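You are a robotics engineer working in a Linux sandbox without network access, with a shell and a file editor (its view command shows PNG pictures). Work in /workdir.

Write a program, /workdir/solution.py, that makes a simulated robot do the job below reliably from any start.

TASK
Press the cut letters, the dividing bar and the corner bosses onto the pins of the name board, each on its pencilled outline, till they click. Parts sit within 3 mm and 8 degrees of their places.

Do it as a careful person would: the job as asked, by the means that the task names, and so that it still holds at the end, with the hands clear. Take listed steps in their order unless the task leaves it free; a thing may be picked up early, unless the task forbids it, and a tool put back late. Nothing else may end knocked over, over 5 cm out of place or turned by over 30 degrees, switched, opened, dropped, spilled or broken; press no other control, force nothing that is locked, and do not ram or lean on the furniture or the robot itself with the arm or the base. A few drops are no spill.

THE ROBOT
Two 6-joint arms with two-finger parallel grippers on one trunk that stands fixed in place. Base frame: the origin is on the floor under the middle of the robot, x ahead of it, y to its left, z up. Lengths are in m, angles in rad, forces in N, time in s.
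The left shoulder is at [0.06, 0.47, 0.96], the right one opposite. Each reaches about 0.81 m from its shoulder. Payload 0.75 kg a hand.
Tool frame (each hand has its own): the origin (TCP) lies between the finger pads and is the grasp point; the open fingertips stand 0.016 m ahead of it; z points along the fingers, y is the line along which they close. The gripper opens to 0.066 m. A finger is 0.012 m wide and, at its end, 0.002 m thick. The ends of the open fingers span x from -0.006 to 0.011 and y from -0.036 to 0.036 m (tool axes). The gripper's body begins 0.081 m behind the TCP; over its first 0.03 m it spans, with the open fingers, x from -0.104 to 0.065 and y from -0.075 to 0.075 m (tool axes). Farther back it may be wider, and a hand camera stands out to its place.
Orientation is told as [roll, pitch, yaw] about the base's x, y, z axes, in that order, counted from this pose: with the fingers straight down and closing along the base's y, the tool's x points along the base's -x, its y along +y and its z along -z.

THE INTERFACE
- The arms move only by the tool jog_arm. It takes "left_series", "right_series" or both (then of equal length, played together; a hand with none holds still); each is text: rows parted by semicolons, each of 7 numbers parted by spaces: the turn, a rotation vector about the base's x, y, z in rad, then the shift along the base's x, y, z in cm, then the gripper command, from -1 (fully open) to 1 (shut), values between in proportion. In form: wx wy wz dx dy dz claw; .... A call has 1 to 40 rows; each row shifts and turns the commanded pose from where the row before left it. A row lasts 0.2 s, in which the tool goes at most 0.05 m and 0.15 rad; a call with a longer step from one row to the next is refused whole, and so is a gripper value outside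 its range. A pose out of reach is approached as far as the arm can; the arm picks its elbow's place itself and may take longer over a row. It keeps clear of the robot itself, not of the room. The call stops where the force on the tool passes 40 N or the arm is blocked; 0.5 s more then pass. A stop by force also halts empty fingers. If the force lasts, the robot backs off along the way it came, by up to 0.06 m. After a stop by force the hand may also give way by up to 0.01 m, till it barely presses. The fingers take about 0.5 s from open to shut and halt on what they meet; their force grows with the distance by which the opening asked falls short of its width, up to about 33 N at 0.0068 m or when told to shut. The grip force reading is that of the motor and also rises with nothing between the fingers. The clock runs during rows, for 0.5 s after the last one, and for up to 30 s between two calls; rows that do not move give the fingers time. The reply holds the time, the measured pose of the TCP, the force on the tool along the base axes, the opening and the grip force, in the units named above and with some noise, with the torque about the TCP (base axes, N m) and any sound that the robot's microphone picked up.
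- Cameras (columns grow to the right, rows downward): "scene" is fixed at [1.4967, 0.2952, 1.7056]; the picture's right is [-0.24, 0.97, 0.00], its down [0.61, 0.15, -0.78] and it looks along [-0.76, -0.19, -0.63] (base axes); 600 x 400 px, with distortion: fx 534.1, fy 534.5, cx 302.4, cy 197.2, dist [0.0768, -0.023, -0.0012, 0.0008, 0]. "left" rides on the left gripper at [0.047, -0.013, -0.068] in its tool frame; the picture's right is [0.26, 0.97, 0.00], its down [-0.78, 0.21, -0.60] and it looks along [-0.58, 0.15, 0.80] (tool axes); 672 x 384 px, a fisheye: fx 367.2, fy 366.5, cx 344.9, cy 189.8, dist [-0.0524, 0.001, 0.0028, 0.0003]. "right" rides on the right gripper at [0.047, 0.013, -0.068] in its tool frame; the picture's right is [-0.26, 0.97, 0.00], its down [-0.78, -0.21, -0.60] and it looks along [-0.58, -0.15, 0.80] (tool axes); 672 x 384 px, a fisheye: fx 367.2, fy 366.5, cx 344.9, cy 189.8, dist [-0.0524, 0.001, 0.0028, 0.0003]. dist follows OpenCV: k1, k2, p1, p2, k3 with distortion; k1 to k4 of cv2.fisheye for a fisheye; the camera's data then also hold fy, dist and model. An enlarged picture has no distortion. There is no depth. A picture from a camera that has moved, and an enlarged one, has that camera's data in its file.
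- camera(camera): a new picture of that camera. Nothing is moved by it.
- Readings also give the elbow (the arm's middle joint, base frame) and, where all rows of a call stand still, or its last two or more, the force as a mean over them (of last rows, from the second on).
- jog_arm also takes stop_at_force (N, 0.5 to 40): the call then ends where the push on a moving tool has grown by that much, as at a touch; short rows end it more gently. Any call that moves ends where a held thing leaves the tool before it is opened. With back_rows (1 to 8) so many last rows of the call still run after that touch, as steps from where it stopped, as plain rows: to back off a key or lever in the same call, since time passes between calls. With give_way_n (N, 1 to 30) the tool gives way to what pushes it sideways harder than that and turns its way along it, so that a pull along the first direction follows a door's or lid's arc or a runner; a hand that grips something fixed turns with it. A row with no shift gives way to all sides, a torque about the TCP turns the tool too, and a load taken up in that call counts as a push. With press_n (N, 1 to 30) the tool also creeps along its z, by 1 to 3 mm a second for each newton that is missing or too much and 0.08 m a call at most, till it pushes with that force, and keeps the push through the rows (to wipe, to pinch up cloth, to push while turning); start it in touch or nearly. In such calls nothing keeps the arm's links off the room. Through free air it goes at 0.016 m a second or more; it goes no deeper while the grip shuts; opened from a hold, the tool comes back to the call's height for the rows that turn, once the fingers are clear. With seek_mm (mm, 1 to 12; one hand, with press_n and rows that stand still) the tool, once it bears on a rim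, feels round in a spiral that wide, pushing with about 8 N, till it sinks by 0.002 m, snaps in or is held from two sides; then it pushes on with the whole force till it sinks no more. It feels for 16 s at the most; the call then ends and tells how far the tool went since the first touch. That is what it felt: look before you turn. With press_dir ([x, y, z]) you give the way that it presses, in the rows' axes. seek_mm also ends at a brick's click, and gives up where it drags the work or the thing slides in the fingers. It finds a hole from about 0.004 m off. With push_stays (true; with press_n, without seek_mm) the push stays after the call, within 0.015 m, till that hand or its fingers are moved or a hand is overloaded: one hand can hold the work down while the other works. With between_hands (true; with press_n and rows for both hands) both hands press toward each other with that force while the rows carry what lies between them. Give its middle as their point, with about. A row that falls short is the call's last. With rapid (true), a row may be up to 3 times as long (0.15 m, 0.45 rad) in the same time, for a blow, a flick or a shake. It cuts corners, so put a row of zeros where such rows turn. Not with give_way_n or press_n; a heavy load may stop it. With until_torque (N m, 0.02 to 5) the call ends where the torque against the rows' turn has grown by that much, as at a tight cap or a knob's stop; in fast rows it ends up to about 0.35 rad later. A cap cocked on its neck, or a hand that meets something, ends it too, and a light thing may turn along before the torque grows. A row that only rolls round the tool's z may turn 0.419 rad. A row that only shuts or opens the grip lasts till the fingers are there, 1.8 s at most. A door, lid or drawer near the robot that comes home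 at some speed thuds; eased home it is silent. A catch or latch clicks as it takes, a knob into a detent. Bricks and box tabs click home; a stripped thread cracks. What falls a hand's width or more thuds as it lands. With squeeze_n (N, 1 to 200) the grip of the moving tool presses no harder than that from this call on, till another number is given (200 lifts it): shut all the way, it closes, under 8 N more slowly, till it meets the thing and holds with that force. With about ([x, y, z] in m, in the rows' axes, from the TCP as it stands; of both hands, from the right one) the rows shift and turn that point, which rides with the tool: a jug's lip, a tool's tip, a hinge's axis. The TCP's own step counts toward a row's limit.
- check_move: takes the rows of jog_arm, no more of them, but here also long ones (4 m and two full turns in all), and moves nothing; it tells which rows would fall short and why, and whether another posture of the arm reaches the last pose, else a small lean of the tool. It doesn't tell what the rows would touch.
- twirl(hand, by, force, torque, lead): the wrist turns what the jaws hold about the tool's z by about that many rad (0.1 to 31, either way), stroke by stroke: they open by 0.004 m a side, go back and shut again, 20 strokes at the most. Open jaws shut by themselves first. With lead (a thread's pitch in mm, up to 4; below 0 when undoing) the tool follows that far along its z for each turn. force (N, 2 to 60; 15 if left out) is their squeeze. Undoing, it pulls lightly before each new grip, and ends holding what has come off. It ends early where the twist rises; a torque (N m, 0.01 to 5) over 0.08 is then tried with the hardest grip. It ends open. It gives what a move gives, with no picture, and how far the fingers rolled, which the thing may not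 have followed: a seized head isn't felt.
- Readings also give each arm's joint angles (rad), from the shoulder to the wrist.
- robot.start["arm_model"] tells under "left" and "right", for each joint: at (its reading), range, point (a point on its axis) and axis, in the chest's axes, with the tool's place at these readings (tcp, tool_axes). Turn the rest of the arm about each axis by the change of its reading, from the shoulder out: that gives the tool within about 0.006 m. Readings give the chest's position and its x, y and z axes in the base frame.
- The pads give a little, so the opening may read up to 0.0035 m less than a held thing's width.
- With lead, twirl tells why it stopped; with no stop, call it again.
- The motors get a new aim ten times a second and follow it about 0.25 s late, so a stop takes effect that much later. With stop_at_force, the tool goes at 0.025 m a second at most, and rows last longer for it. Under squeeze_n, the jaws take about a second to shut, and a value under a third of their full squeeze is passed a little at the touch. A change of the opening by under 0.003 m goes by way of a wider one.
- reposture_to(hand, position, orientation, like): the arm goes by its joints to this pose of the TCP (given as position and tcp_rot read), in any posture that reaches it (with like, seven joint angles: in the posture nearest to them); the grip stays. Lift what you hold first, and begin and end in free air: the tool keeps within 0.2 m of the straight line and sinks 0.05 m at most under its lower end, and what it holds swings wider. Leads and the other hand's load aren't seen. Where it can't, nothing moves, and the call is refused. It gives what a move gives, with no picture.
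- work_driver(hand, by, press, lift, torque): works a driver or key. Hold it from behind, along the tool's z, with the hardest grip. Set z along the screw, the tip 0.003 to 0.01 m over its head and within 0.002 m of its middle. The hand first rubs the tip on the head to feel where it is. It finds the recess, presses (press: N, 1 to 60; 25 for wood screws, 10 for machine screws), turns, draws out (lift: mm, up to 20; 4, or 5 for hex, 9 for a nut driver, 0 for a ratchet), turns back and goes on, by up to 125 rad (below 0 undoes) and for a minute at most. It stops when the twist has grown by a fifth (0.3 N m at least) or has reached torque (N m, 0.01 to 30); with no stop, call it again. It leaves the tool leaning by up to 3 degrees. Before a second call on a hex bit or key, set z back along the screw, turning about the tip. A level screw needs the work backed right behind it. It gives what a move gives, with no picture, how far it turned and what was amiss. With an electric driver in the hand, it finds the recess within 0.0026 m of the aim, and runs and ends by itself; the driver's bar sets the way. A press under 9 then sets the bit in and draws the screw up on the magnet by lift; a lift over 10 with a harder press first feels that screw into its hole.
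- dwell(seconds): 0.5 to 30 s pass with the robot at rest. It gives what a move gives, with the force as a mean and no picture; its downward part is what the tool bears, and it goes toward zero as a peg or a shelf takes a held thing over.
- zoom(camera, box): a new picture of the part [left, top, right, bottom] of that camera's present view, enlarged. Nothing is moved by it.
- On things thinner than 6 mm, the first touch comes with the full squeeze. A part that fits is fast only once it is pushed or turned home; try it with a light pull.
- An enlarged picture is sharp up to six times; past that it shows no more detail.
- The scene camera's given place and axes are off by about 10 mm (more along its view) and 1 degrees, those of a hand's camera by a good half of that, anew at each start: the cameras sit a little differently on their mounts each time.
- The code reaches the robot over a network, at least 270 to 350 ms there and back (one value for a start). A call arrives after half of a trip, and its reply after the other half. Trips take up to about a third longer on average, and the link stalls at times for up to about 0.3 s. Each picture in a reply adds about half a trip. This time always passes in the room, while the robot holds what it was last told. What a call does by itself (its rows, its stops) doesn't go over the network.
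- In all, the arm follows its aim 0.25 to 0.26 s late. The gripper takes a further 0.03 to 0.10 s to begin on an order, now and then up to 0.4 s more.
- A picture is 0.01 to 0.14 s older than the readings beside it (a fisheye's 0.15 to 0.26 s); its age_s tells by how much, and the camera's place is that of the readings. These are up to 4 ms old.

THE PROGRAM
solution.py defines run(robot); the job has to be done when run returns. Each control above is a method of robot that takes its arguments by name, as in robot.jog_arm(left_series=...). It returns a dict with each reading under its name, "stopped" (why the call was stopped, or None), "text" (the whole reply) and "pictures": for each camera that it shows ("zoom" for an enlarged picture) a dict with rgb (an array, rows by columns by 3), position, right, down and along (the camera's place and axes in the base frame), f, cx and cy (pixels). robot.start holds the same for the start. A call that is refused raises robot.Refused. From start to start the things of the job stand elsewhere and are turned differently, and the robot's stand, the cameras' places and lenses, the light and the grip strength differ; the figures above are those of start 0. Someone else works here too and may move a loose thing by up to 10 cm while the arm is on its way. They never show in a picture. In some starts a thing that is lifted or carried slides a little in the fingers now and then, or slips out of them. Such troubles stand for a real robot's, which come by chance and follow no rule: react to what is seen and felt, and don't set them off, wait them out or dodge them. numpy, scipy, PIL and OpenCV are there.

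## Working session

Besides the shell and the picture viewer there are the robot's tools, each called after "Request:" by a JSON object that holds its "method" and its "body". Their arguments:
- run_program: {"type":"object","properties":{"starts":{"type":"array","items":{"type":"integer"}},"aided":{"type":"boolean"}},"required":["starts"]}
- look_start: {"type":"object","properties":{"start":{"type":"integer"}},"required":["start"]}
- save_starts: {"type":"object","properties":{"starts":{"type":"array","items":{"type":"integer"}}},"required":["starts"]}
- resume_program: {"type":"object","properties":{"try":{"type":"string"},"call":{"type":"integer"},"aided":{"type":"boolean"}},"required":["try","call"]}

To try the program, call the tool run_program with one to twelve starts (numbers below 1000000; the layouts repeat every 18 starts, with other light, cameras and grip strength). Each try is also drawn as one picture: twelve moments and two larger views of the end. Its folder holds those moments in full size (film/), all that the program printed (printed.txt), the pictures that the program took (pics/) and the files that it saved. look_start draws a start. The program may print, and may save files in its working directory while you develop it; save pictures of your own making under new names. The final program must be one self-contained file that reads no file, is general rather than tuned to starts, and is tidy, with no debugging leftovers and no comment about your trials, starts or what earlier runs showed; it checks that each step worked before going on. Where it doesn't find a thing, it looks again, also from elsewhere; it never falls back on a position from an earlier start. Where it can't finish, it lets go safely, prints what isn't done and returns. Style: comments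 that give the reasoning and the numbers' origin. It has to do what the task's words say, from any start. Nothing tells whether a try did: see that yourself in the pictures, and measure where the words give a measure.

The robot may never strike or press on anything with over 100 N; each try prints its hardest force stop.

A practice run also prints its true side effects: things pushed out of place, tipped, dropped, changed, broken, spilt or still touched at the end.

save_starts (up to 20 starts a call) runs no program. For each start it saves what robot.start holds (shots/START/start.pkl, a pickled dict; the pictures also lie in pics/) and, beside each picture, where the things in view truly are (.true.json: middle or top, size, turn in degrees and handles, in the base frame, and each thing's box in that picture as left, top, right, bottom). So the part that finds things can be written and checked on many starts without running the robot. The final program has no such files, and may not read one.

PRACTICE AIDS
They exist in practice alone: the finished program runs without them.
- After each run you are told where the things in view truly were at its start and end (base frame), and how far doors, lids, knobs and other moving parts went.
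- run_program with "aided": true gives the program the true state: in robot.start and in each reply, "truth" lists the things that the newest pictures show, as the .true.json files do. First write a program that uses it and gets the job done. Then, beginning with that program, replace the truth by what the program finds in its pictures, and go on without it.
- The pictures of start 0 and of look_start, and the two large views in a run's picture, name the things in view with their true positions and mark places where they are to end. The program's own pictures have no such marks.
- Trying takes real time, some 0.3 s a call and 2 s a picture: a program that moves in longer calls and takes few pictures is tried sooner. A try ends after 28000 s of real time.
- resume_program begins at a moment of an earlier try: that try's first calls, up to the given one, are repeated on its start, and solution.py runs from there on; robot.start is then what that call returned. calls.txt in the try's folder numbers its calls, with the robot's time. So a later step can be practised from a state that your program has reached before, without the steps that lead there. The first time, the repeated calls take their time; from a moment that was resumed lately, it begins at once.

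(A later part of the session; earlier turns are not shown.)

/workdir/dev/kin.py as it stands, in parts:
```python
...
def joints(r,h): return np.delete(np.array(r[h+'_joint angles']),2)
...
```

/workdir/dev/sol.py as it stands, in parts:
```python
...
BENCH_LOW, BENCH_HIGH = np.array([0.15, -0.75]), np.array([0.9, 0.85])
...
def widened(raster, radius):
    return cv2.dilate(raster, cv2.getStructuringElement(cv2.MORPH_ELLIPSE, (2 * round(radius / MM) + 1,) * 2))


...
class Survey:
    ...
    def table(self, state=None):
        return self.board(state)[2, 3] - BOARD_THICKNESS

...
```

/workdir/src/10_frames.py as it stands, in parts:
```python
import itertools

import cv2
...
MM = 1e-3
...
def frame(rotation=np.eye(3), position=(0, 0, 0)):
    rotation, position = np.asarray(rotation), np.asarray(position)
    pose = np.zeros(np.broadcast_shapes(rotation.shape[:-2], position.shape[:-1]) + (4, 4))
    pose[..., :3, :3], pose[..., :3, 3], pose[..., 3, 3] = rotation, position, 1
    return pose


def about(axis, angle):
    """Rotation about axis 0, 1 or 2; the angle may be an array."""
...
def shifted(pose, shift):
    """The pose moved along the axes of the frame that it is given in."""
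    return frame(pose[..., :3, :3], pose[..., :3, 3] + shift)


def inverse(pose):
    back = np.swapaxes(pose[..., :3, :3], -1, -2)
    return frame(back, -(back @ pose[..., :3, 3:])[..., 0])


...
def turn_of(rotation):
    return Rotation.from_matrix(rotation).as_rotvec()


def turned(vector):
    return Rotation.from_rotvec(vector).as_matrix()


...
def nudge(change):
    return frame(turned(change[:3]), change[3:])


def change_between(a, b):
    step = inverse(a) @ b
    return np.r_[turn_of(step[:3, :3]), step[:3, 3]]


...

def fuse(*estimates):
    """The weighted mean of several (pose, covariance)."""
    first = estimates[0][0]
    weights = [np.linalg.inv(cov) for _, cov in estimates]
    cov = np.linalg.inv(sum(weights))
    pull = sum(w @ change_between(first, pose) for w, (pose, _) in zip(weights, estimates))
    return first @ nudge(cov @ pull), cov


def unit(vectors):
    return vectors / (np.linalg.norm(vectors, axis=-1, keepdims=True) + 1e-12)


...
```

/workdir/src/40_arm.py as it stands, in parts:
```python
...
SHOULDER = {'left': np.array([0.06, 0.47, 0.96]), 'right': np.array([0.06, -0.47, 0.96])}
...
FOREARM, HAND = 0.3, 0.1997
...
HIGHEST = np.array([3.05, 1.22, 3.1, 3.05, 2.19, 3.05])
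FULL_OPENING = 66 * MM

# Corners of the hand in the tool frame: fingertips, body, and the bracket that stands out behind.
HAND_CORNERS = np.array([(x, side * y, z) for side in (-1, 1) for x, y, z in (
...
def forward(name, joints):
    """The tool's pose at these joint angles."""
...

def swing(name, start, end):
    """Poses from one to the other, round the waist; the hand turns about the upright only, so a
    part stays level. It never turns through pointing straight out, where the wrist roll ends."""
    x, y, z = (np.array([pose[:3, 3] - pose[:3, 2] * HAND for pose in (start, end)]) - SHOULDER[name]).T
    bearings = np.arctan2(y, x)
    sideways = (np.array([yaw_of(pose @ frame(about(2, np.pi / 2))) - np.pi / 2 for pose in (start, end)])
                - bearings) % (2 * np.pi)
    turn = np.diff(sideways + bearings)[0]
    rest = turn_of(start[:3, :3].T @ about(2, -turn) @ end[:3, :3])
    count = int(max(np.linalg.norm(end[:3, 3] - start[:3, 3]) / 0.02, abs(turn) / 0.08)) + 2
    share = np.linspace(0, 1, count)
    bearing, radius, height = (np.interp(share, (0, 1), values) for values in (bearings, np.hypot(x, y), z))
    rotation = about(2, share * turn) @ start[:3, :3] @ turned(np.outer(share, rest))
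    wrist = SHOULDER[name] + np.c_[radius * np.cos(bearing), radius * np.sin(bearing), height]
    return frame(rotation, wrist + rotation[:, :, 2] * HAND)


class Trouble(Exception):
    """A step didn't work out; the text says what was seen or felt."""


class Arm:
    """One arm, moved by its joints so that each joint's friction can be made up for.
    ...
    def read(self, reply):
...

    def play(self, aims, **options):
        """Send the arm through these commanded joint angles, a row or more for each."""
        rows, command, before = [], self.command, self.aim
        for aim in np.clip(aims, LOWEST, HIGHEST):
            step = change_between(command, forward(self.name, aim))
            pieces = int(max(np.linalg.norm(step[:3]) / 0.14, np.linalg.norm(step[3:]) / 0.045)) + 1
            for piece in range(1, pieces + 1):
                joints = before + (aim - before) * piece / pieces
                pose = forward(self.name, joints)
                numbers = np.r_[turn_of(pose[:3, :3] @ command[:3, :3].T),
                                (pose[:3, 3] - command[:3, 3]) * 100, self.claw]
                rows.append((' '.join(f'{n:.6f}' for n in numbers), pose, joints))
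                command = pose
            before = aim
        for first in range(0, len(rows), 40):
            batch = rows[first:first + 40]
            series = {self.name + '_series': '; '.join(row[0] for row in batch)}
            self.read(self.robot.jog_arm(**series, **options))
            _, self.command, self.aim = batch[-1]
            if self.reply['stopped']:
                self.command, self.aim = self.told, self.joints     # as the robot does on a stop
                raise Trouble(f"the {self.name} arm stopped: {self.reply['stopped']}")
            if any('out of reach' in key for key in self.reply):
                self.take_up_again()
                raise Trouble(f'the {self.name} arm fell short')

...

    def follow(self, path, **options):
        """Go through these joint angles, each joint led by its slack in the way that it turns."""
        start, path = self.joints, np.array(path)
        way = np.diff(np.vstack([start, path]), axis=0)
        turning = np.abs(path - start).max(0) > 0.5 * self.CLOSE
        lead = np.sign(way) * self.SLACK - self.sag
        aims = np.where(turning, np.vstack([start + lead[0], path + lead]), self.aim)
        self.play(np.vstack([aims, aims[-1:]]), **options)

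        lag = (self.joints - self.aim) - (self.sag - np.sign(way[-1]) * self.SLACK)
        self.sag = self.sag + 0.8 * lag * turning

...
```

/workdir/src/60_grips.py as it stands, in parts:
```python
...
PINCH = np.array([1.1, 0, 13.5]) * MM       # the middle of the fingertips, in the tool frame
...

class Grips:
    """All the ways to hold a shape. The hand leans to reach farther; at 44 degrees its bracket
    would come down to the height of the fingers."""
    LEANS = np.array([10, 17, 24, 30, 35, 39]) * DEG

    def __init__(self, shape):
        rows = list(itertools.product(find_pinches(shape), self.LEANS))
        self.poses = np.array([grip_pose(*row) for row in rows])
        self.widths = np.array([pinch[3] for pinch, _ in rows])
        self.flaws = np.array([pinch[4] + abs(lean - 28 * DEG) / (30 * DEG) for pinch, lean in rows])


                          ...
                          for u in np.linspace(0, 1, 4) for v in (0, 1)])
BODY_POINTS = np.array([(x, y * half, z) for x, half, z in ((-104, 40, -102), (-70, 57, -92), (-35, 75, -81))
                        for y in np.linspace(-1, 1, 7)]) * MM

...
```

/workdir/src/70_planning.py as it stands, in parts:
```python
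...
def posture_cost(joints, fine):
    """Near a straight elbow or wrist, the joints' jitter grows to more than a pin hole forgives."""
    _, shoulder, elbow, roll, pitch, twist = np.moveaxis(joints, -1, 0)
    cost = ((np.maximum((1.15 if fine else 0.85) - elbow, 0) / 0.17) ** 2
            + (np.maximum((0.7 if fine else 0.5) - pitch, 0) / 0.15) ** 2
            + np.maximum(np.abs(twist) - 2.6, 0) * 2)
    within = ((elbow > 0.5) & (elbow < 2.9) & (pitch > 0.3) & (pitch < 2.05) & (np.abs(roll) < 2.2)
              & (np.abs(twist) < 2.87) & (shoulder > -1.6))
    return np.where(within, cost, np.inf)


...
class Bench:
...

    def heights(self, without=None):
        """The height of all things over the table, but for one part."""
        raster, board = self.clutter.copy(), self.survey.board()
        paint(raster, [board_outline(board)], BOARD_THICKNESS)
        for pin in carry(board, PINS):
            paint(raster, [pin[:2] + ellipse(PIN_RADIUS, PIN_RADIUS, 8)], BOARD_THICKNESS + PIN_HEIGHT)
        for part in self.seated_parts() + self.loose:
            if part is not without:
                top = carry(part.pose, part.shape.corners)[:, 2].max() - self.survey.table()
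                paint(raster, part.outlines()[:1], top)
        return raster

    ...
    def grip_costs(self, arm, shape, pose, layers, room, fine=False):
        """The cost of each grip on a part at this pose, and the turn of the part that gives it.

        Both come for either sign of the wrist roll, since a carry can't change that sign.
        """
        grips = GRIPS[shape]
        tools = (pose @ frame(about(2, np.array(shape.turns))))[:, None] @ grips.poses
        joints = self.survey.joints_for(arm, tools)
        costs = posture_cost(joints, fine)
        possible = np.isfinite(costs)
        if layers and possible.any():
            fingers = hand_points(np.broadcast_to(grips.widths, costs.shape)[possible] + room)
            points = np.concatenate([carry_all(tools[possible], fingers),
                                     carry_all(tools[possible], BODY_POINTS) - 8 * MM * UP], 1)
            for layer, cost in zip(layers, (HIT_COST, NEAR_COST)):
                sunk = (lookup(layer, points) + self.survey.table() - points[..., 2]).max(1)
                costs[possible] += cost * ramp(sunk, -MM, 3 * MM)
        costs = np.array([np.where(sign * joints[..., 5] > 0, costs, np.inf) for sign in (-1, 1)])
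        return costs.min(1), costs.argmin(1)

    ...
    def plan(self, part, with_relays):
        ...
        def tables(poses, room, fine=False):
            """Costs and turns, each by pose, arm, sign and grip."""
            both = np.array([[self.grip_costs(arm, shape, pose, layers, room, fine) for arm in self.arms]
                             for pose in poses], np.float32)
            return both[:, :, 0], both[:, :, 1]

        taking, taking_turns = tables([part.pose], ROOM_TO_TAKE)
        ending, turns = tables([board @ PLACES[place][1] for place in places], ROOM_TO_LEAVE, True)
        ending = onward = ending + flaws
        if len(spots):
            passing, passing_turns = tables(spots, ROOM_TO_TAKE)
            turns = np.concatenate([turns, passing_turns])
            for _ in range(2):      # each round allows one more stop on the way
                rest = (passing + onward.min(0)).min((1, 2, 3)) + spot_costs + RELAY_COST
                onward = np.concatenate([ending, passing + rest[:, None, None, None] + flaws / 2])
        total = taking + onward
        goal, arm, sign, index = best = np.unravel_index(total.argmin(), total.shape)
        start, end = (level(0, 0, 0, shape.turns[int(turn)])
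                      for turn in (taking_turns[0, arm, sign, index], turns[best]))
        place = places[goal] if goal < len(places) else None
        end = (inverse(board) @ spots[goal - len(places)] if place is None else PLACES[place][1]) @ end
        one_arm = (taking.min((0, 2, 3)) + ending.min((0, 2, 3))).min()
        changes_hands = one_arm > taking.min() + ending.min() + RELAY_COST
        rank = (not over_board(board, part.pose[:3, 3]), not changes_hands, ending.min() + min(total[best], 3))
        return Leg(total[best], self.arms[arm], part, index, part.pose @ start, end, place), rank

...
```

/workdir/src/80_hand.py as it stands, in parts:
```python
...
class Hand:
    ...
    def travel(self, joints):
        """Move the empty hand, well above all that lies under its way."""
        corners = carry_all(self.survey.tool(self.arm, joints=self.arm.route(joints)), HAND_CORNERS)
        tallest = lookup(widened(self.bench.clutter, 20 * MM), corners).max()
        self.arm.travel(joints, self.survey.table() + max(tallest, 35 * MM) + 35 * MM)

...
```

```bash
cd /workdir && cut -c1-200 src/20_shapes.py.in; cat dev/build.py dev/x_debug.py
```

```text
# ---------------------------------------------------------------------------------------------
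# The drawing of the name board and its parts, measured from enlarged pictures of the pencilled
# outlines and pins, scaled by the board's 320 x 190 mm. The board's frame lies in the middle of its
# top face, x along the writing; a part's frame lies in the middle of its underside.
# ---------------------------------------------------------------------------------------------

BOARD_HALF = np.array([160, 95]) * MM
BOARD_THICKNESS = 12 * MM
PART_HEIGHT = 12 * MM
PIN_HEIGHT, PIN_RADIUS = 9.5 * MM, 1.5 * MM

# Pin holes in mm; outlines in tenths of a mm, the outer one anticlockwise, inner ones clockwise.
@LETTERS@
# Which shape belongs where on the board (mm).
LAYOUT = [('aa', -81.4, 39.1), ('na', -17.3, 47.0), ('o', 34.5, 36.6), ('da', 85.9, 47.0),
          ('ni', -101.0, -47.5), ('la', -41.1, -54.9), ('ya', 38.3, -47.1), ('o', 109.3, -57.4),
          ('bar', 0, 0),
          ('boss', -146, 80), ('boss', 146, 80), ('boss', -146, -80), ('boss', 146, -80)]

# Kinds of edge, by what lies on their two sides.
PENCIL, BOARD_RIM, RED, BLUE, BRASS, FINGER, CREASE, BRASS_RIM = range(8)


def ellipse(a, b, count=72):
    angles = np.arange(count) * 2 * np.pi / count
    return np.c_[a * np.cos(angles), b * np.sin(angles)]


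def trace(loops, spacing=MM):
    """Evenly spaced points on closed loops, and the tangents there, at height zero."""
    rows = []
    for loop in loops:
        loop = np.vstack([loop, loop[:1]])
        length = np.r_[0, np.cumsum(np.linalg.norm(np.diff(loop, axis=0), axis=1))]
        at = np.linspace(0, length[-1], max(8, round(length[-1] / spacing)), endpoint=False)
        here, ahead, behind = (
            np.column_stack([np.interp((at + d) % length[-1], length, loop[:, 0]),
                             np.interp((at + d) % length[-1], length, loop[:, 1]), 0 * at])
            for d in (0, spacing / 3, -spacing / 3))
        rows.append(np.c_[here, unit(ahead - behind)])
    return np.vstack(rows)


def of_kind(rows, kind, height=0.0):
    return np.c_[rows[:, :2], rows[:, 2] + height, rows[:, 3:6], np.full(len(rows), kind)]


def silhouette(corners, eye, kind):
    """The outline of the convex body with these corners, as seen from the eye."""
    ahead = unit(corners.mean(0) - eye)
    side = unit(np.cross(ahead, (0.6, 0.8, 0.01)))
    rays = (corners - eye) @ np.column_stack([side, np.cross(ahead, side), ahead])
    hull = corners[cv2.convexHull(np.float32(rays[:, :2] / rays[:, 2:] * 1e3), clockwise=True,
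                                  returnPoints=False)[:, 0]]
    sides = np.roll(hull, -1, 0) - hull
    across = sides - np.outer(sides @ ahead, ahead)
    length = np.r_[0, np.cumsum(np.linalg.norm(across, axis=1) + 1e-9)]
    at = np.arange(0.3 * MM, length[-1], 0.7 * MM)
    index = np.searchsorted(length, at) - 1
    share = (at - length[index]) / np.diff(length)[index]
    return of_kind(np.c_[hull[index] + sides[index] * share[:, None], unit(sides[index])], kind)


class Shape:
    """A flat part with upright walls. `turns` are the turns that leave it as it is."""
    CELL = 0.25 * MM
    height = PART_HEIGHT

    def __init__(self, name, loops, holes, kind, turns=(0.0,)):
        self.name, self.loops, self.kind, self.turns = name, loops, kind, turns
        self.holes = np.c_[np.array(holes) * MM, np.zeros(len(holes))]
        self.outline = trace(loops)
        self.hole_rims = trace([hole[:2] + ellipse(1.7 * MM, -1.7 * MM) for hole in self.holes])
        self.corners = np.vstack([self.outline[:, :3], self.outline[:, :3] + self.height * UP])
        self.radius = np.linalg.norm(loops[0], axis=1).max()
        self.lever = max(np.linalg.norm(self.holes, axis=1).max(), 3 * MM)
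        self.half = np.abs(loops[0]).max(0) + 25 * MM
        solid = np.zeros(np.int32(2 * self.half / self.CELL)[::-1], np.uint8)
        cv2.fillPoly(solid, [np.int32((loop + self.half) / self.CELL * 16) for loop in loops],
                     1, shift=4)
        self.distances = (ndimage.distance_transform_edt(1 - solid)
                          - ndimage.distance_transform_edt(solid)) * self.CELL

    def distance(self, points):
        """Distance from the outline in plan, below zero inside; about 25 mm at the most."""
        cell = np.int32((points[..., :2] + self.half) / self.CELL + 0.5)
        rows, columns = self.distances.shape
        return self.distances[np.clip(cell[..., 1], 0, rows - 1),
                              np.clip(cell[..., 0], 0, columns - 1)]

    def hides(self, points, eye, margin=0.7 * MM):
        """Which of the points lie behind the part, seen from the eye (all in the part's frame)."""
        hidden = np.zeros(len(points), bool)
        for height in np.linspace(0, self.height, 7):
            share = (height - points[:, 2]) / (eye[2] - points[:, 2])
            crossing = points + (eye - points) * share[:, None]
            hidden |= (share > 1e-3) & (self.distance(crossing) < margin)
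        return hidden

    def edges(self, eye):
        """Walls that face the eye end at their foot and show a crease on top; others end on top.

        Within 15 degrees of edge-on, a glossy wall only mirrors the ground, so it doesn't count.
        """
        points, tangents = self.outline[:, :3], self.outline[:, 3:]
        facing = (np.cross(tangents, UP) * unit(eye - points)).sum(1) > np.sin(15 * DEG)
        wall = self.outline[facing]
        return np.vstack([of_kind(self.outline[~facing], self.kind, self.height),
                          of_kind(wall[~self.hides(wall[:, :3], eye, -0.3 * MM)], self.kind),
                          of_kind(np.vstack([wall, self.hole_rims]), CREASE, self.height)])

    def model(self, pose):
        return self.edges(inverse(pose)[:3, 3])


class Boss(Shape):
    """A brass cylinder with a domed top and a blind hole below."""
    height = 17 * MM
    PROFILE = np.array([(9.35, 0), (9.35, 10), (9.0, 12.1), (7.9, 13.9), (6.2, 15.4), (3.6, 16.5),
                        (0.5, 17)]) * MM

    def __init__(self):
        super().__init__('boss', [ellipse(9.5 * MM, 9.5 * MM)], [(0, 0)], BRASS,
                         np.arange(0, 360, 5) * DEG)
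        self.corners = np.vstack([np.c_[ellipse(r, r, 48), np.full(48, z)]
                                  for r, z in self.PROFILE])

    def edges(self, eye):
        return silhouette(self.corners, eye, BRASS)


def make_shapes():
    shapes = {}
    for name, letter in LETTERS.items():
        loops = [np.array([pair.split(',') for pair in loop.split()], float) * 0.1 * MM
                 for loop in letter['loops']]
        shapes[name] = Shape(name, loops, letter['holes'], RED)
    ring = [ellipse(18.55 * MM, 16.45 * MM), ellipse(7.9 * MM, -7 * MM)]
    shapes['o'] = Shape('o', ring, [(-13.26, 0), (13.26, 0)], RED, (0.0, np.pi))
    corner = ellipse(5 * MM, 5 * MM, 32)        # the bar is 190 x 12 mm with rounded corners
    bar = np.vstack([corner[np.arange(8 * k, 8 * k + 9) % 32] + np.array([x, y]) * MM
                     for k, (x, y) in enumerate([(90, 1), (-90, 1), (-90, -1), (90, -1)])])
    shapes['bar'] = Shape('bar', [bar], [(-80, 0), (80, 0)], BLUE, (0.0, np.pi))
    shapes['boss'] = Boss()
    return shapes


SHAPES = make_shapes()
BAR, BOSS = SHAPES['bar'], SHAPES['boss']
PLACES = [(SHAPES[name], level(x * MM, y * MM)) for name, x, y in LAYOUT]
PINS = np.vstack([carry(home, shape.holes) for shape, home in PLACES])
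BOARD_CORNERS = BOARD_HALF * [(-1, -1), (1, -1), (1, 1), (-1, 1)]


def moved(edges, pose):
    return np.c_[carry(pose, edges[:, :3]), edges[:, 3:6] @ pose[:3, :3].T, edges[:, 6]]


BOARD_EDGES = np.vstack([of_kind(trace([BOARD_CORNERS], 1.5 * MM), BOARD_RIM)]
                        + [moved(of_kind(shape.outline, PENCIL), home) for shape, home in PLACES])


class Part:
    """A piece of some shape at a pose: in the room, or on the board where it is seated."""

    def __init__(self, shape, pose):
        self.shape, self.pose = shape, pose

    def outlines(self):
        return [carry(self.pose, np.c_[loop, np.zeros(len(loop))]) for loop in self.shape.loops]


def over_board(board, point):
    return (np.abs(carry(inverse(board), point)[:2]) < BOARD_HALF).all()


def board_model(seated, in_front=()):
    """The board's edges with parts seated on it; parts in front (camera's frame) hide some."""
    def model(pose):
        eye = inverse(pose)[:3, 3]
        edges = [BOARD_EDGES] + [moved(part.shape.model(pose @ part.pose), part.pose) for part in seated]
        owner = np.repeat(np.arange(-1, len(seated)), [len(rows) for rows in edges])
        edges = np.vstack(edges)
        keep = np.ones(len(edges), bool)
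        for index, part in enumerate([*seated, *in_front]):
            back = inverse(part.pose) @ (np.eye(4) if index < len(seated) else pose)
            keep &= (owner == index) | ~part.shape.hides(carry(back, edges[:, :3]), carry(back, eye))
        return edges[keep]
    return model


import glob,sys,os
os.chdir(os.path.dirname(os.path.abspath(__file__)))
open('../src/20_shapes.py','w').write(open('../src/20_shapes.py.in').read().replace('@LETTERS@',open('letters.txt').read()))
s=''.join(open(f).read() for f in sorted(glob.glob('../src/*.py')))
open('sol.py','w').write(s)
if len(sys.argv)>1:
    open('../solution.py','w').write((s+''.join(open(f).read() for f in sys.argv[1:] if f!='final')).rstrip()+'\n')


# ======== dev tracing (not part of the final program) ========
import pickle, time, functools, traceback
np.set_printoptions(suppress=True, linewidth=220, precision=2)
LOG = []; TF = open('trace.txt', 'w'); DEPTH = [0]; T0 = time.time(); SIM = [0]
def c6(c): return np.r_[c[:3] / DEG, c[3:] / MM]
def tr(*a):
    print('%5.0f' % SIM[0], ' ' * DEPTH[0], *a, file=TF, flush=True)
def hook(owner, name, after=None, before=None, quiet=False):
    f = getattr(owner, name) if not isinstance(owner, dict) else owner[name]
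    @functools.wraps(f)
    def g(*a, **k):
        if not quiet: tr(name, before(*a, **k) if before else ''); DEPTH[0] += 1
        try:
            r = f(*a, **k)
        except Trouble as e:
            if not quiet: tr('!!', name, e)
            raise
        finally:
            if not quiet: DEPTH[0] -= 1
        if after: after(r, *a, **k)
        return r
    if isinstance(owner, dict): owner[name] = g
    else: setattr(owner, name, g)
def _read(r, a, reply):
    SIM[0] = reply.get('time', SIM[0])
    if reply.get('heard') or reply.get('stopped'): tr('  HEARD', reply.get('heard'), 'STOP', reply.get('stopped'))
hook(Arm, 'read', _read, quiet=True)
def _look(p, h, *a, **k):
    LOG.append(dict(tag='%d' % SIM[0], arm=h.arm.name, jpg=cv2.imencode('.jpg', np.uint8(p.rgb), [1, 97, cv2.IMWRITE_JPEG_SAMPLING_FACTOR, 0x111111])[1], f=p.f, centre=p.centre, told=p.told,
                    joints=h.arm.joints, opening=h.arm.opening, state=h.survey.state.copy(), mount=h.survey.mount(h.arm), camera=h.survey.camera(h.arm), held=h.held, fits=[],
                    seated=[(q.shape.name, q.pose) for q in h.bench.seated.values()]))
    p.log = LOG[-1]; tr('  pic', len(LOG) - 1)
hook(Hand, 'look', _look, quiet=True)
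_fit0, _search0, INSEARCH = fit, search, [0]
def _note(what, p, model, guess, r):
    if hasattr(p, 'log') and not INSEARCH[0]:
        e = model(r.pose); p.log['fits'].append((np.float32(e[::2]), r.pose))
        tr('   %s %s %.2f %d' % (what, sorted(set(np.int32(e[:, 6]).tolist())), r.share, r.found), c6(change_between(guess, r.pose)))
def fit(p, model, guess, *a, **k):
    r = _fit0(p, model, guess, *a, **k); _note('fit', p, model, guess, r); return r
def search(p, model, guess, *a, **k):
    INSEARCH[0] += 1
    r = _search0(p, model, guess, *a, **k); INSEARCH[0] -= 1; _note('search', p, model, guess, r); return r
def _creep(r, h, goal, drop):
    tr('  c', c6(change_between(goal, h.tool() @ h.held)), 'drop %.1f' % (drop / MM), 'lag', np.round((h.arm.joints - h.arm.aim) * 1e3, 1), 'F', h.arm.force)
hook(Hand, 'creep', _creep, quiet=True)
hook(Hand, 'measure', lambda g, h, home: tr('  REL', c6(change_between(g, h.tool() @ h.held)), 'q', h.arm.joints), quiet=True)
hook(Hand, 'settle_at', lambda r, h, pose, n: tr('  settled', n, r * 1e3, 'sag', np.round(h.arm.sag * 1e3), 'F', h.arm.force), quiet=True)
hook(Hand, 'inspect', lambda r, h, *a: tr('  FINAL', c6(change_between(r[1], r[0]))))
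hook(Hand, 'take', lambda r, h, leg: tr('  opening %.1f of %.1f' % (h.arm.opening / MM, leg.width / MM), 'held-grip', c6(change_between(inverse(leg.grip), h.held))))
hook(Hand, 'thread_on', lambda r, h, home: tr('  threaded', r))
hook(Hand, 'calibrate', lambda r, h: tr('  state', h.survey.state[h.survey.JOINTS[h.arm.name].start:][:18] * 1e3, h.survey.state[36:]))
for n in ('carry_to', 'lay_down', 'release', 'line_up'): hook(Hand, n)
_press0 = Hand.press
def _press(h):
    play = h.arm.play; z0 = (h.tool() @ h.held)
    def p(*a, **k):
        play(*a, **k); tr('  p', c6(change_between(z0, h.tool() @ h.held)), 'F', h.arm.force, 'op %.1f' % (h.arm.opening / MM))
    h.arm.play = p
    try: return _press0(h)
    finally: del h.arm.play
Hand.press = _press
hook(Job, 'carry_out', before=lambda j, l: '===== %s %s cost %.1f place %s from %s to %s lean %.0f real %.0f' % (l.arm.name, l.part.shape.name, l.cost, l.place, l.start[:3, 3] * 1e3, l.goal[:3, 3] * 1e3, 180 - tilt_of(l.grip) / DEG, time.time() - T0))
def _stock(r, j, p, seen):
    tr('  stock', [(q.shape.name, *np.round(q.pose[:3, 3] * 1e3).astype(int).tolist(), int(yaw_of(q.pose) / DEG)) for q in j.bench.loose], 'missing', [s.name for s in j.missing()], 'board', j.survey.state[36:] * 1e3)
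    LOG.append(dict(tag='scene%d' % SIM[0], jpg=cv2.imencode('.jpg', np.uint8(np.clip(p.rgb, 0, 255)), [1, 95])[1], f=p.f, centre=p.centre, told=p.told, camera=j.scene_camera, board=j.survey.board(),
                    seated=[(q.shape.name, q.pose) for q in j.bench.seated.values()],
                    fits=[(np.float32(q.shape.model(inverse(j.scene_camera) @ q.pose)[::3]), inverse(j.scene_camera) @ q.pose) for q in j.bench.loose]))
    tr('  pic', len(LOG) - 1)
hook(Job, 'take_stock', _stock)
hook(Job, 'draw_nearer', lambda r, j, h: tr('  slid', j.slid * 1e3), quiet=True)
for n in ('make_safe', 'look_around', 'scene'): hook(Job, n)
_run0 = run
def run(robot):
    try: _run0(robot)
    finally:
        pickle.dump(LOG, open('D.pkl', 'wb')); print('sim %.0f real %.0f' % (SIM[0], time.time() - T0))
```

```bash
cd /workdir && sed -E 's/row 1, 2, 3[0-9, ]*/ROWS1../' runs/017_start3/printed.txt | cut -c1-420; cat dev/p5.py
```

```text
0.0 0 30 0.775 corner dx,z [[-0.141, 0.811], [-0.141, 0.811], [-0.071, 0.828], [-0.071, 0.828]] right hand would fall short: ROWS1..(row 1: joint 6 at its end (1 is at the shoulder); short by 0.201 m and 1.012 rad; no clear posture reaches the last pose from here)
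0.0 0 30 0.81 corner dx,z [[-0.141, 0.846], [-0.141, 0.846], [-0.071, 0.863], [-0.071, 0.863]] right hand would fall short: ROWS1..(row 1: joint 6 at its end (1 is at the shoulder); short by 0.201 m and 1.012 rad; no clear posture reaches the last pose from here)
0.0 0 30 0.85 corner dx,z [[-0.141, 0.886], [-0.141, 0.886], [-0.071, 0.903], [-0.071, 0.903]] right hand would fall short: ROWS1..(row 1: joint 6 at its end (1 is at the shoulder); short by 0.201 m and 1.012 rad; no clear posture reaches the last pose from here)
0.0 0 39 0.76 corner dx,z [[-0.145, 0.774], [-0.145, 0.774], [-0.078, 0.801], [-0.078, 0.801]] right hand would fall short: ROWS1..(row 1: joint 6 at its end (1 is at the shoulder); short by 0.209 m and 1.047 rad; no clear posture reaches the last pose from here)
0.0 0 17 0.76 corner dx,z [[-0.129, 0.827], [-0.129, 0.827], [-0.057, 0.827], [-0.057, 0.827]] right hand would fall short: ROWS1..(row 1: joint 6 at its end (1 is at the shoulder); short by 0.19 m and 0.96 rad; no clear posture reaches the last pose from here)
0.0 0 10 0.76 corner dx,z [[-0.12, 0.842], [-0.12, 0.842], [-0.049, 0.834], [-0.049, 0.834]] right hand would fall short: ROWS1..(row 1: joint 6 at its end (1 is at the shoulder); short by 0.186 m and 0.925 rad; no clear posture reaches the last pose from here)
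0.0 15 30 0.76 corner dx,z [[-0.147, 0.796], [-0.126, 0.796], [-0.088, 0.813], [-0.049, 0.813]] right hand would fall short: ROWS1..(row 1: joint 6 at its end (1 is at the shoulder); short by 0.163 m and 0.768 rad; no clear posture reaches the last pose from here)
0.0 100 30 0.76 corner dx,z [[-0.015, 0.796], [0.064, 0.796], [-0.062, 0.813], [0.086, 0.813]] right hand would fall short: row 25, 26, 27, 28, 29, 30, 31, 32, 33, 34, 35, 36, 37 (row 25: the arm would meet the robot's body; short by 0.009 m and 0.0 rad; no clear posture reaches the last pose from here)
0.0 130 30 0.76 corner dx,z [[0.06, 0.796], [0.121, 0.796], [-0.012, 0.813], [0.103, 0.813]] right hand would fall short: row 28, 29, 30, 31, 32, 33, 34, 35, 36, 37 (row 28: the arm would meet the robot's body; short by 0.005 m and 0.0 rad; no clear posture reaches the last pose from here)
0.0 180 30 0.76 corner dx,z [[0.141, 0.796], [0.141, 0.796], [0.071, 0.813], [0.071, 0.813]] right hand would fall short: ROWS1..(row 1: joint 5 at its end (1 is at the shoulder); short by 0.067 m and 0.07 rad; no clear posture reaches the last pose from here)
-0.2 0 30 0.775 corner dx,z [[-0.141, 0.811], [-0.141, 0.811], [-0.071, 0.828], [-0.071, 0.828]] right hand would fall short: ROWS1..(row 1: joint 6 at its end (1 is at the shoulder); short by 0.104 m and 0.768 rad; no clear posture reaches the last pose from here)
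-0.2 0 30 0.81 corner dx,z [[-0.141, 0.846], [-0.141, 0.846], [-0.071, 0.863], [-0.071, 0.863]] right hand would fall short: ROWS1..(row 1: joint 6 at its end (1 is at the shoulder); short by 0.104 m and 0.768 rad; no clear posture reaches the last pose from here)
-0.2 0 30 0.85 corner dx,z [[-0.141, 0.886], [-0.141, 0.886], [-0.071, 0.903], [-0.071, 0.903]] right hand would fall short: ROWS1..(row 1: joint 6 at its end (1 is at the shoulder); short by 0.104 m and 0.768 rad; no clear posture reaches the last pose from here)
-0.2 0 39 0.76 corner dx,z [[-0.145, 0.774], [-0.145, 0.774], [-0.078, 0.801], [-0.078, 0.801]] right hand would fall short: ROWS1..(row 1: joint 6 at its end (1 is at the shoulder); short by 0.109 m and 0.803 rad; no clear posture reaches the last pose from here)
-0.2 0 17 0.76 corner dx,z [[-0.129, 0.827], [-0.129, 0.827], [-0.057, 0.827], [-0.057, 0.827]] right hand would fall short: ROWS1..(row 1: joint 6 at its end (1 is at the shoulder); short by 0.098 m and 0.716 rad; no clear posture reaches the last pose from here)
-0.2 0 10 0.76 corner dx,z [[-0.12, 0.842], [-0.12, 0.842], [-0.049, 0.834], [-0.049, 0.834]] right hand would fall short: ROWS1..(row 1: joint 6 at its end (1 is at the shoulder); short by 0.095 m and 0.698 rad; no clear posture reaches the last pose from here)
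-0.2 -15 30 0.76 corner dx,z [[-0.126, 0.796], [-0.147, 0.796], [-0.049, 0.813], [-0.088, 0.813]] right hand would fall short: ROWS1..(row 1: joint 6 at its end (1 is at the shoulder); short by 0.13 m and 1.047 rad; no clear posture reaches the last pose from here)
-0.2 100 30 0.76 corner dx,z [[-0.015, 0.796], [0.064, 0.796], [-0.062, 0.813], [0.086, 0.813]] right hand would fall short: row 25, 26, 27, 28, 29, 30, 31, 32, 33, 34, 35, 36, 37 (row 25: the arm would meet the robot's body; short by 0.009 m and 0.0 rad; no clear posture reaches the last pose from here)
-0.2 130 30 0.76 corner dx,z [[0.06, 0.796], [0.121, 0.796], [-0.012, 0.813], [0.103, 0.813]] right hand would fall short: row 28, 29, 30, 31, 32, 33, 34, 35, 36, 37 (row 28: the arm would meet the robot's body; short by 0.005 m and 0.0 rad; no clear posture reaches the last pose from here)
-0.2 180 30 0.76 corner dx,z [[0.141, 0.796], [0.141, 0.796], [0.071, 0.813], [0.071, 0.813]] right hand would fall short: row 33, 34, 35, 36, 37 (row 33: the arm would meet the robot's body; short by 0.004 m and 0.0 rad; no clear posture reaches the last pose from here)
import pickle,sys,time
from sol import *
np.set_printoptions(suppress=True,linewidth=200,precision=2)
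class A:
    def __init__(s,n):s.name=n
for n in eval(sys.argv[1]):
    B,F,H,_,top=pickle.load(open('/tmp/map%d.pkl'%n,'rb'));t0=time.time()
    sv=Survey();sv.state[sv.BOARD]=*B[:3,3],yaw_of(B);b=Bench(sv,[A('left'),A('right')])
    b.loose=[Part(SHAPES[k],p) for k,p in F];b.clutter=np.float32(H);b.table_top=np.float32(top);o='';slid=np.zeros(3)
    for kind in (RED,BLUE,BRASS):
        for it in range(30):
            parts=[p for p in b.loose if p.shape.kind==kind]
            if not parts:break
            leg=b.next_leg(parts);sh=leg.part.shape
            if leg.cost>NO_GOOD:o+=' FAIL:'+sh.name;b.loose.remove(leg.part);continue
            if leg.place is None:
                leg.part.pose=sv.board()@leg.goal;o+=' %s:%s>%.0f%s'%(leg.arm.name[0],sh.name,leg.cost,'TBL'[round(leg.goal[2,3]/.012)+1])
            else:
                q=sv.joints_for(leg.arm,sv.board()@leg.goal@leg.grip)
                b.loose.remove(leg.part);b.seated[leg.place]=Part(sh,leg.goal);o+=' %s:%s=%.0f'%(leg.arm.name[0],sh.name,leg.cost)+('(e%.1f)'%q[2] if q[2]<1.05 else '')
                if kind!=BRASS:
                    s=b.best_slide(slid,(sv.board()@leg.goal@leg.grip)[:3,3])
                    if s is not None:slid+=s;sv.move_board(shifted(sv.board(),s),0,0);o+=' SLIDE%s'%(s[:2]*1e3)
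    print(n,o,'%.0fs'%(time.time()-t0),flush=True)
```

```bash
cd /workdir && cp -r src /tmp/src_ctx5 && python3 - <<'EOF'
import re
def sub(path, old, new, count=1):
    s=open(path).read()
    assert s.count(old)>=1, (path, old[:60])
    assert count!=1 or s.count(old)==1, (path, 'multi', old[:60])
    open(path,'w').write(s.replace(old,new))
def between(path, a, b, new):
    s=open(path).read()
    i=s.index(a); j=s.index(b,i) if b else len(s)
    open(path,'w').write(s[:i]+new+s[j:])

# ---- frames
between('src/10_frames.py','def fuse(','def unit(','')

# ---- arm
between('src/40_arm.py','def swing(','class Trouble','''def swing(name, start, end):
    """Poses on a straight line from one to the other, so a part that slips lands on the table.

    The hand turns about the upright only, which keeps the part level, and never through pointing
    straight out, where the wrist roll ends. Pointing back, it is drawn in to stay within reach.
    """
    ends = shifted(np.array([start, end]), -SHOULDER[name])
    bearings = np.arctan2(ends[:, 1, 3], ends[:, 0, 3])
    sideways = (np.arctan2(ends[:, 0, 1], -ends[:, 1, 1]) - bearings) % (2 * np.pi)
    turn = np.diff(sideways + bearings)[0]
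    count = int(max(np.linalg.norm(end[:3, 3] - start[:3, 3]) / 0.02, abs(turn) / 0.08)) + 2
    line = np.linspace(*ends[:, :3, 3], count)
    headings = np.arctan2(line[:, 1], line[:, 0]) + np.linspace(*sideways, count)
    rest = np.linspace(np.zeros(3), turn_of(start[:3, :3].T @ about(2, -turn) @ end[:3, :3]), count)
    rotation = about(2, headings - headings[0]) @ start[:3, :3] @ turned(rest)
    wrist = (line - rotation[:, :, 2] * HAND) * (1, 1, 0)
    radius = np.linalg.norm(wrist, axis=1, keepdims=True)
    excess = np.maximum(radius - radius[[0, -1]].max(initial=0.5), 0)
    return frame(rotation, SHOULDER[name] + line - excess * unit(wrist))


''')
between('src/40_arm.py',"            self.read(self.robot.jog_arm(","    def follow(",'''            self.read(self.robot.jog_arm(**series))
            _, self.command, self.aim = batch[-1]
            why = self.reply['stopped'] or any('out of reach' in key for key in self.reply) and 'it fell short'
            if why:
                self.take_up_again()
                raise Trouble(f'the {self.name} arm stopped: {why}')

    def take_up_again(self):
        """A call that is cut short leaves the command at an unknown pose, so set a known one."""
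        for lift in (0, 0.03, 0.1):     # higher up, if the robot finds itself in the way
            self.aim = self.joints - self.sag - (0, lift, 0, 0, 0, 0)
            self.command = forward(self.name, self.aim)
            angles = Rotation.from_matrix(self.command[:3, :3] @ about(1, np.pi)).as_euler('xyz')
            with contextlib.suppress(self.robot.Refused):
                return self.read(self.robot.reposture_to(
                    hand=self.name, position=self.command[:3, 3].tolist(), orientation=angles.tolist(),
                    like=np.insert(self.aim, 2, 0).tolist()))
        self.command, self.aim = self.told, self.joints

''')
s=open('src/40_arm.py').read().replace(', **options','')
open('src/40_arm.py','w').write(s)
sub('src/10_frames.py','import itertools\n','import contextlib\nimport itertools\n')
sub('src/40_arm.py',"FULL_OPENING = 66 * MM\n","FULL_OPENING = 66 * MM\nBEAM_FRONT, BEAM_TOP = 0.195, 0.845     # the robot's own cross-beam, with 12 mm to spare\n")

# ---- grips
sub('src/60_grips.py','''BODY_POINTS = np.array([(x, y * half, z) for x, half, z in ((-104, 40, -102), (-70, 57, -92), (-35, 75, -81))
                        for y in np.linspace(-1, 1, 7)]) * MM''','''BODY_POINTS = np.array([(x, y * half, z) for y in np.linspace(-1, 1, 7) for x, half, z in (
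    (-104, 40, -102), (-70, 57, -92), (-35, 75, -81), (15, 75, -81), (65, 75, -81))]) * MM''')
sub('src/60_grips.py','class Grips:','''def between_pads(held, grip):
    """The nearest pose, in the tool frame, that shut fingers allow: they centre and square the part."""
    pinch = frame(position=PINCH)
    free = change_between(pinch, held @ grip @ pinch) * (0, 1, 0, 1, 0, 1)
    return pinch @ nudge(free) @ inverse(grip @ pinch)


class Grips:''')

# ---- planning
P='src/70_planning.py'
sub(P,"+ np.maximum(np.abs(twist) - 2.6, 0) * 2)","+ np.maximum(np.abs(twist) - 2.6, 0) * 2 + 0.05 * np.abs(twist))")
sub(P,'''    def heights(self, without=None):
        """The height of all things over the table, but for one part."""
        raster, board = self.clutter.copy(), self.survey.board()
''','''    def obstacles(self):
        """The height over the table of what has nothing to do with the job."""
        raster = self.clutter.copy()
        raster[:round((BEAM_FRONT - BENCH_LOW[0]) / MM)] = BEAM_TOP - self.survey.table()
        return raster

    def heights(self, without=None):
        """The height of all things over the table, but for one part."""
        raster, board = self.obstacles(), self.survey.board()
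''')
sub(P,'''        """The cost of each grip on a part at this pose, and the turn of the part that gives it.

        Both come for either sign of the wrist roll, since a carry can't change that sign.
        """
''','''        """The cost of each grip on a part at this pose, and the turn of the part that gives it."""
''')
sub(P,'''        costs = np.array([np.where(sign * joints[..., 5] > 0, costs, np.inf) for sign in (-1, 1)])
        return costs.min(1), costs.argmin(1)''','''        return costs.min(0), costs.argmin(0)''')
sub(P,"each by pose, arm, sign and grip","each by pose, arm and grip")
sub(P,".min((1, 2, 3)) + spot_costs",".min((1, 2)) + spot_costs")
sub(P,"rest[:, None, None, None]","rest[:, None, None]")
sub(P,"goal, arm, sign, index = best","goal, arm, index = best")
sub(P,"taking_turns[0, arm, sign, index]","taking_turns[0, arm, index]")
sub(P,"(taking.min((0, 2, 3)) + ending.min((0, 2, 3))).min()","(taking.min((0, 2)) + ending.min((0, 2))).min()")
sub('src/80_hand.py',"widened(self.bench.clutter, 20 * MM)","widened(self.bench.obstacles(), 20 * MM)")
EOF
cd dev && python3 build.py && ls /tmp/map*.pkl | wc -l && (timeout 550 python3 p5.py "range(0,18,2)" > /tmp/p5a.txt & timeout 550 python3 p5.py "range(1,18,2)" > /tmp/p5b.txt; wait; sort -n /tmp/p5a.txt /tmp/p5b.txt)
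```

```text
18Traceback (most recent call last):
  File "/workdir/dev/p5.py", line 7, in <module>
    B,F,H,_,top=pickle.load(open('/tmp/map%d.pkl'%n,'rb'));t0=time.time()
                            ~~~~^^^^^^^^^^^^^^^^^^^^^^^^^
FileNotFoundError: [Errno 2] No such file or directory: '/tmp/map0.pkl'
Traceback (most recent call last):
  File "/workdir/dev/p5.py", line 7, in <module>
    B,F,H,_,top=pickle.load(open('/tmp/map%d.pkl'%n,'rb'));t0=time.time()
                            ~~~~^^^^^^^^^^^^^^^^^^^^^^^^^
FileNotFoundError: [Errno 2] No such file or directory: '/tmp/map1.pkl'
```

```bash
cd /workdir/dev && ls /tmp/map*.pkl | tr '\n' ' '; mkdir -p maps && cp /tmp/map*.pkl maps/ && (timeout 550 python3 p5.py "range(18,36,2)" > /tmp/p5a.txt & timeout 550 python3 p5.py "range(19,36,2)" > /tmp/p5b.txt; wait; sort -n /tmp/p5a.txt /tmp/p5b.txt)
```

```text
/tmp/map18.pkl /tmp/map19.pkl /tmp/map20.pkl /tmp/map21.pkl /tmp/map22.pkl /tmp/map23.pkl /tmp/map24.pkl /tmp/map25.pkl /tmp/map26.pkl /tmp/map27.pkl /tmp/map28.pkl /tmp/map29.pkl /tmp/map30.pkl /tmp/map31.pkl /tmp/map32.pkl /tmp/map33.pkl /tmp/map34.pkl /tmp/map35.pkl 18  r:ni>7B l:ni=1 r:aa>9B l:aa=2 SLIDE[-25. -13.] l:la=0 l:ya=1 r:da=2 SLIDE[ 0. 39.] l:o=1(e1.0) r:o>11B l:o=2(e0.9) l:na=5(e0.9) r:bar>9B l:bar=1 l:boss=0 r:boss=0 l:boss=0 r:boss=2(e1.0) 5s
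19  r:aa>6T r:ni>8T l:o=0 r:o>6T l:la=0 l:o=1 l:aa=1 l:ya>6T l:ya=0 l:na=2 SLIDE[-25.  26.] l:ni=2 r:da>7T l:da=2 r:bar>5T l:bar=0 l:boss=0 l:boss=0 l:boss=0 l:boss=8(e0.7) 13s
20  r:ni>6T r:aa>7T r:da>7T l:o=0 r:o=0 l:la=1 l:ya=1 l:aa=1 l:na=2 l:ni=2 SLIDE[-15.  32.] l:da=3 r:bar>5T l:bar=0 l:boss=0 l:boss=0 r:boss=0 l:boss=3(e0.9) 15s
21  l:la=0 l:o=0 l:ya=0 l:o=1 l:na=1 r:aa>6T l:aa=1 r:da=5(e0.9) l:ni=3 r:bar>5T l:bar=0 l:boss=0 l:boss=0 l:boss=0 r:boss=1(e1.0) 10s
22  r:ni>8B l:ni=1 SLIDE[-25.  26.] r:aa>7T r:da>10B l:da=4(e0.9) l:o=0 r:o>7B l:o=1 l:ya=1 l:aa=1 SLIDE[  0. -39.] l:la>6T l:la=0 l:na>8T l:na=3(e1.0) r:bar>10B l:bar=2(e1.0) l:boss=0 r:boss=0 l:boss=0 r:boss=3(e0.9) 10s
23  r:aa>7B l:aa=1 r:ni>8B l:ni=1 l:o=0 l:la=0 l:ya=1 l:na=2 r:o=5(e0.8) r:da=3(e1.0) r:bar>7B l:bar=0 l:boss=0 r:boss=0 l:boss=0 r:boss=1 8s
24  r:ni>7B l:ni=1 l:o=0 r:o>6T l:la=0 SLIDE[-25.  13.] l:o=0 l:ya=1 l:aa=2 l:na=3(e0.9) r:da>8T l:da=2(e1.0) r:bar>6T l:bar=0 l:boss=0 r:boss=0 l:boss=0 r:boss=2(e1.0) 11s
25  r:o=6(e0.8) SLIDE[-25. -13.] r:da>7B l:da=1 l:o=0 l:ya=0 l:na=1 r:aa=1 l:la=2(e1.0) r:ni>10T r:ni=4(e1.0) r:bar=4(e0.9) l:boss=0 l:boss=0 r:boss=0 r:boss=1 7s
26  r:aa>7B l:aa=1 SLIDE[-25. -13.] r:ni>8B l:ni=1 r:o=0 l:la=0 l:ya=1 l:o=1 l:na>7T l:na=2 r:da=3(e1.0) r:bar>7B l:bar=0 l:boss=0 r:boss=0 l:boss=0 r:boss=1(e1.0) 8s
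27  r:ni>7T r:aa>7B l:aa=1 l:la=0 l:o=0 r:o=0 l:ya=1 SLIDE[-25.  13.] l:na=2 r:da=7(e0.8) l:ni=8 r:bar>6T l:bar=1 l:boss=0 r:boss=0 l:boss=0 r:boss=3(e0.9) 9s
28  r:aa>6T l:o=0 r:o=0 l:la=1 l:ya=1 l:aa=1 l:da=1 l:na=1 l:ni=4 r:bar>5T l:bar=0 l:boss=0 l:boss=0 r:boss=0 r:boss=2(e1.0) 6s
29  r:aa>8B l:aa=1 SLIDE[-25. -26.] r:ni>8B l:ni=1 l:la=0 l:o=1 r:o=1 l:na=2 l:ya>6T l:ya=1 r:da=6(e0.9) r:bar>9L l:bar=0 l:boss=0 r:boss=0 l:boss=0 r:boss=4(e0.9) 8s
30  r:aa>6T l:la=0 l:o=0 r:o>5T l:o=0 l:ya=1 l:aa=1 l:na=1 r:da=3(e0.9) l:ni=3 r:bar>5T l:bar=0 l:boss=0 l:boss=0 r:boss=0 r:boss=5 12s
31  r:aa>7B l:aa=1 SLIDE[-25. -26.] r:ni>7B l:ni=1 l:o=0 l:la=0 l:ya=1 r:da=1 l:na=2 r:o=3(e0.9) r:bar=5(e1.0) l:boss=0 r:boss=0 l:boss=0 r:boss=0 5s
32  r:o=0 l:la=0 l:na=1 l:o=1 l:ya=1 l:da=1 r:ni>7T l:aa=1 l:ni=2 r:bar>5T l:bar=0 l:boss=0 r:boss=0 l:boss=0 r:boss=1(e1.0) 5s
33  r:ni>8B l:ni=1 SLIDE[-25.  26.] r:aa>7T r:da>11B l:da=5(e0.9) l:o=0 r:o>7B l:o=1(e1.0) l:la=0 l:aa=2(e1.0) l:ya>6T l:ya=0 l:na>8T l:na=2(e1.0) r:bar>7T l:bar=1 SLIDE[  0. -52.] l:boss=0 r:boss=0 l:boss=1 r:boss=2(e1.0) 8s
34  r:aa>6T l:o=0 r:o>5T l:o=0 l:la=0 l:ya=1 l:aa=1 l:na=2 SLIDE[-25.  26.] l:da=1 r:ni>8T l:ni=2 r:bar>5T l:bar=0 l:boss=0 l:boss=0 r:boss=0 l:boss=3(e0.9) 13s
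35  l:o=0 l:la=0 l:o=0 l:ya=0 l:da=1 l:na=1 l:aa=5 l:ni=7 r:bar>5T l:bar=0 l:boss=0 l:boss=0 r:boss=0 l:boss=1 8s
```

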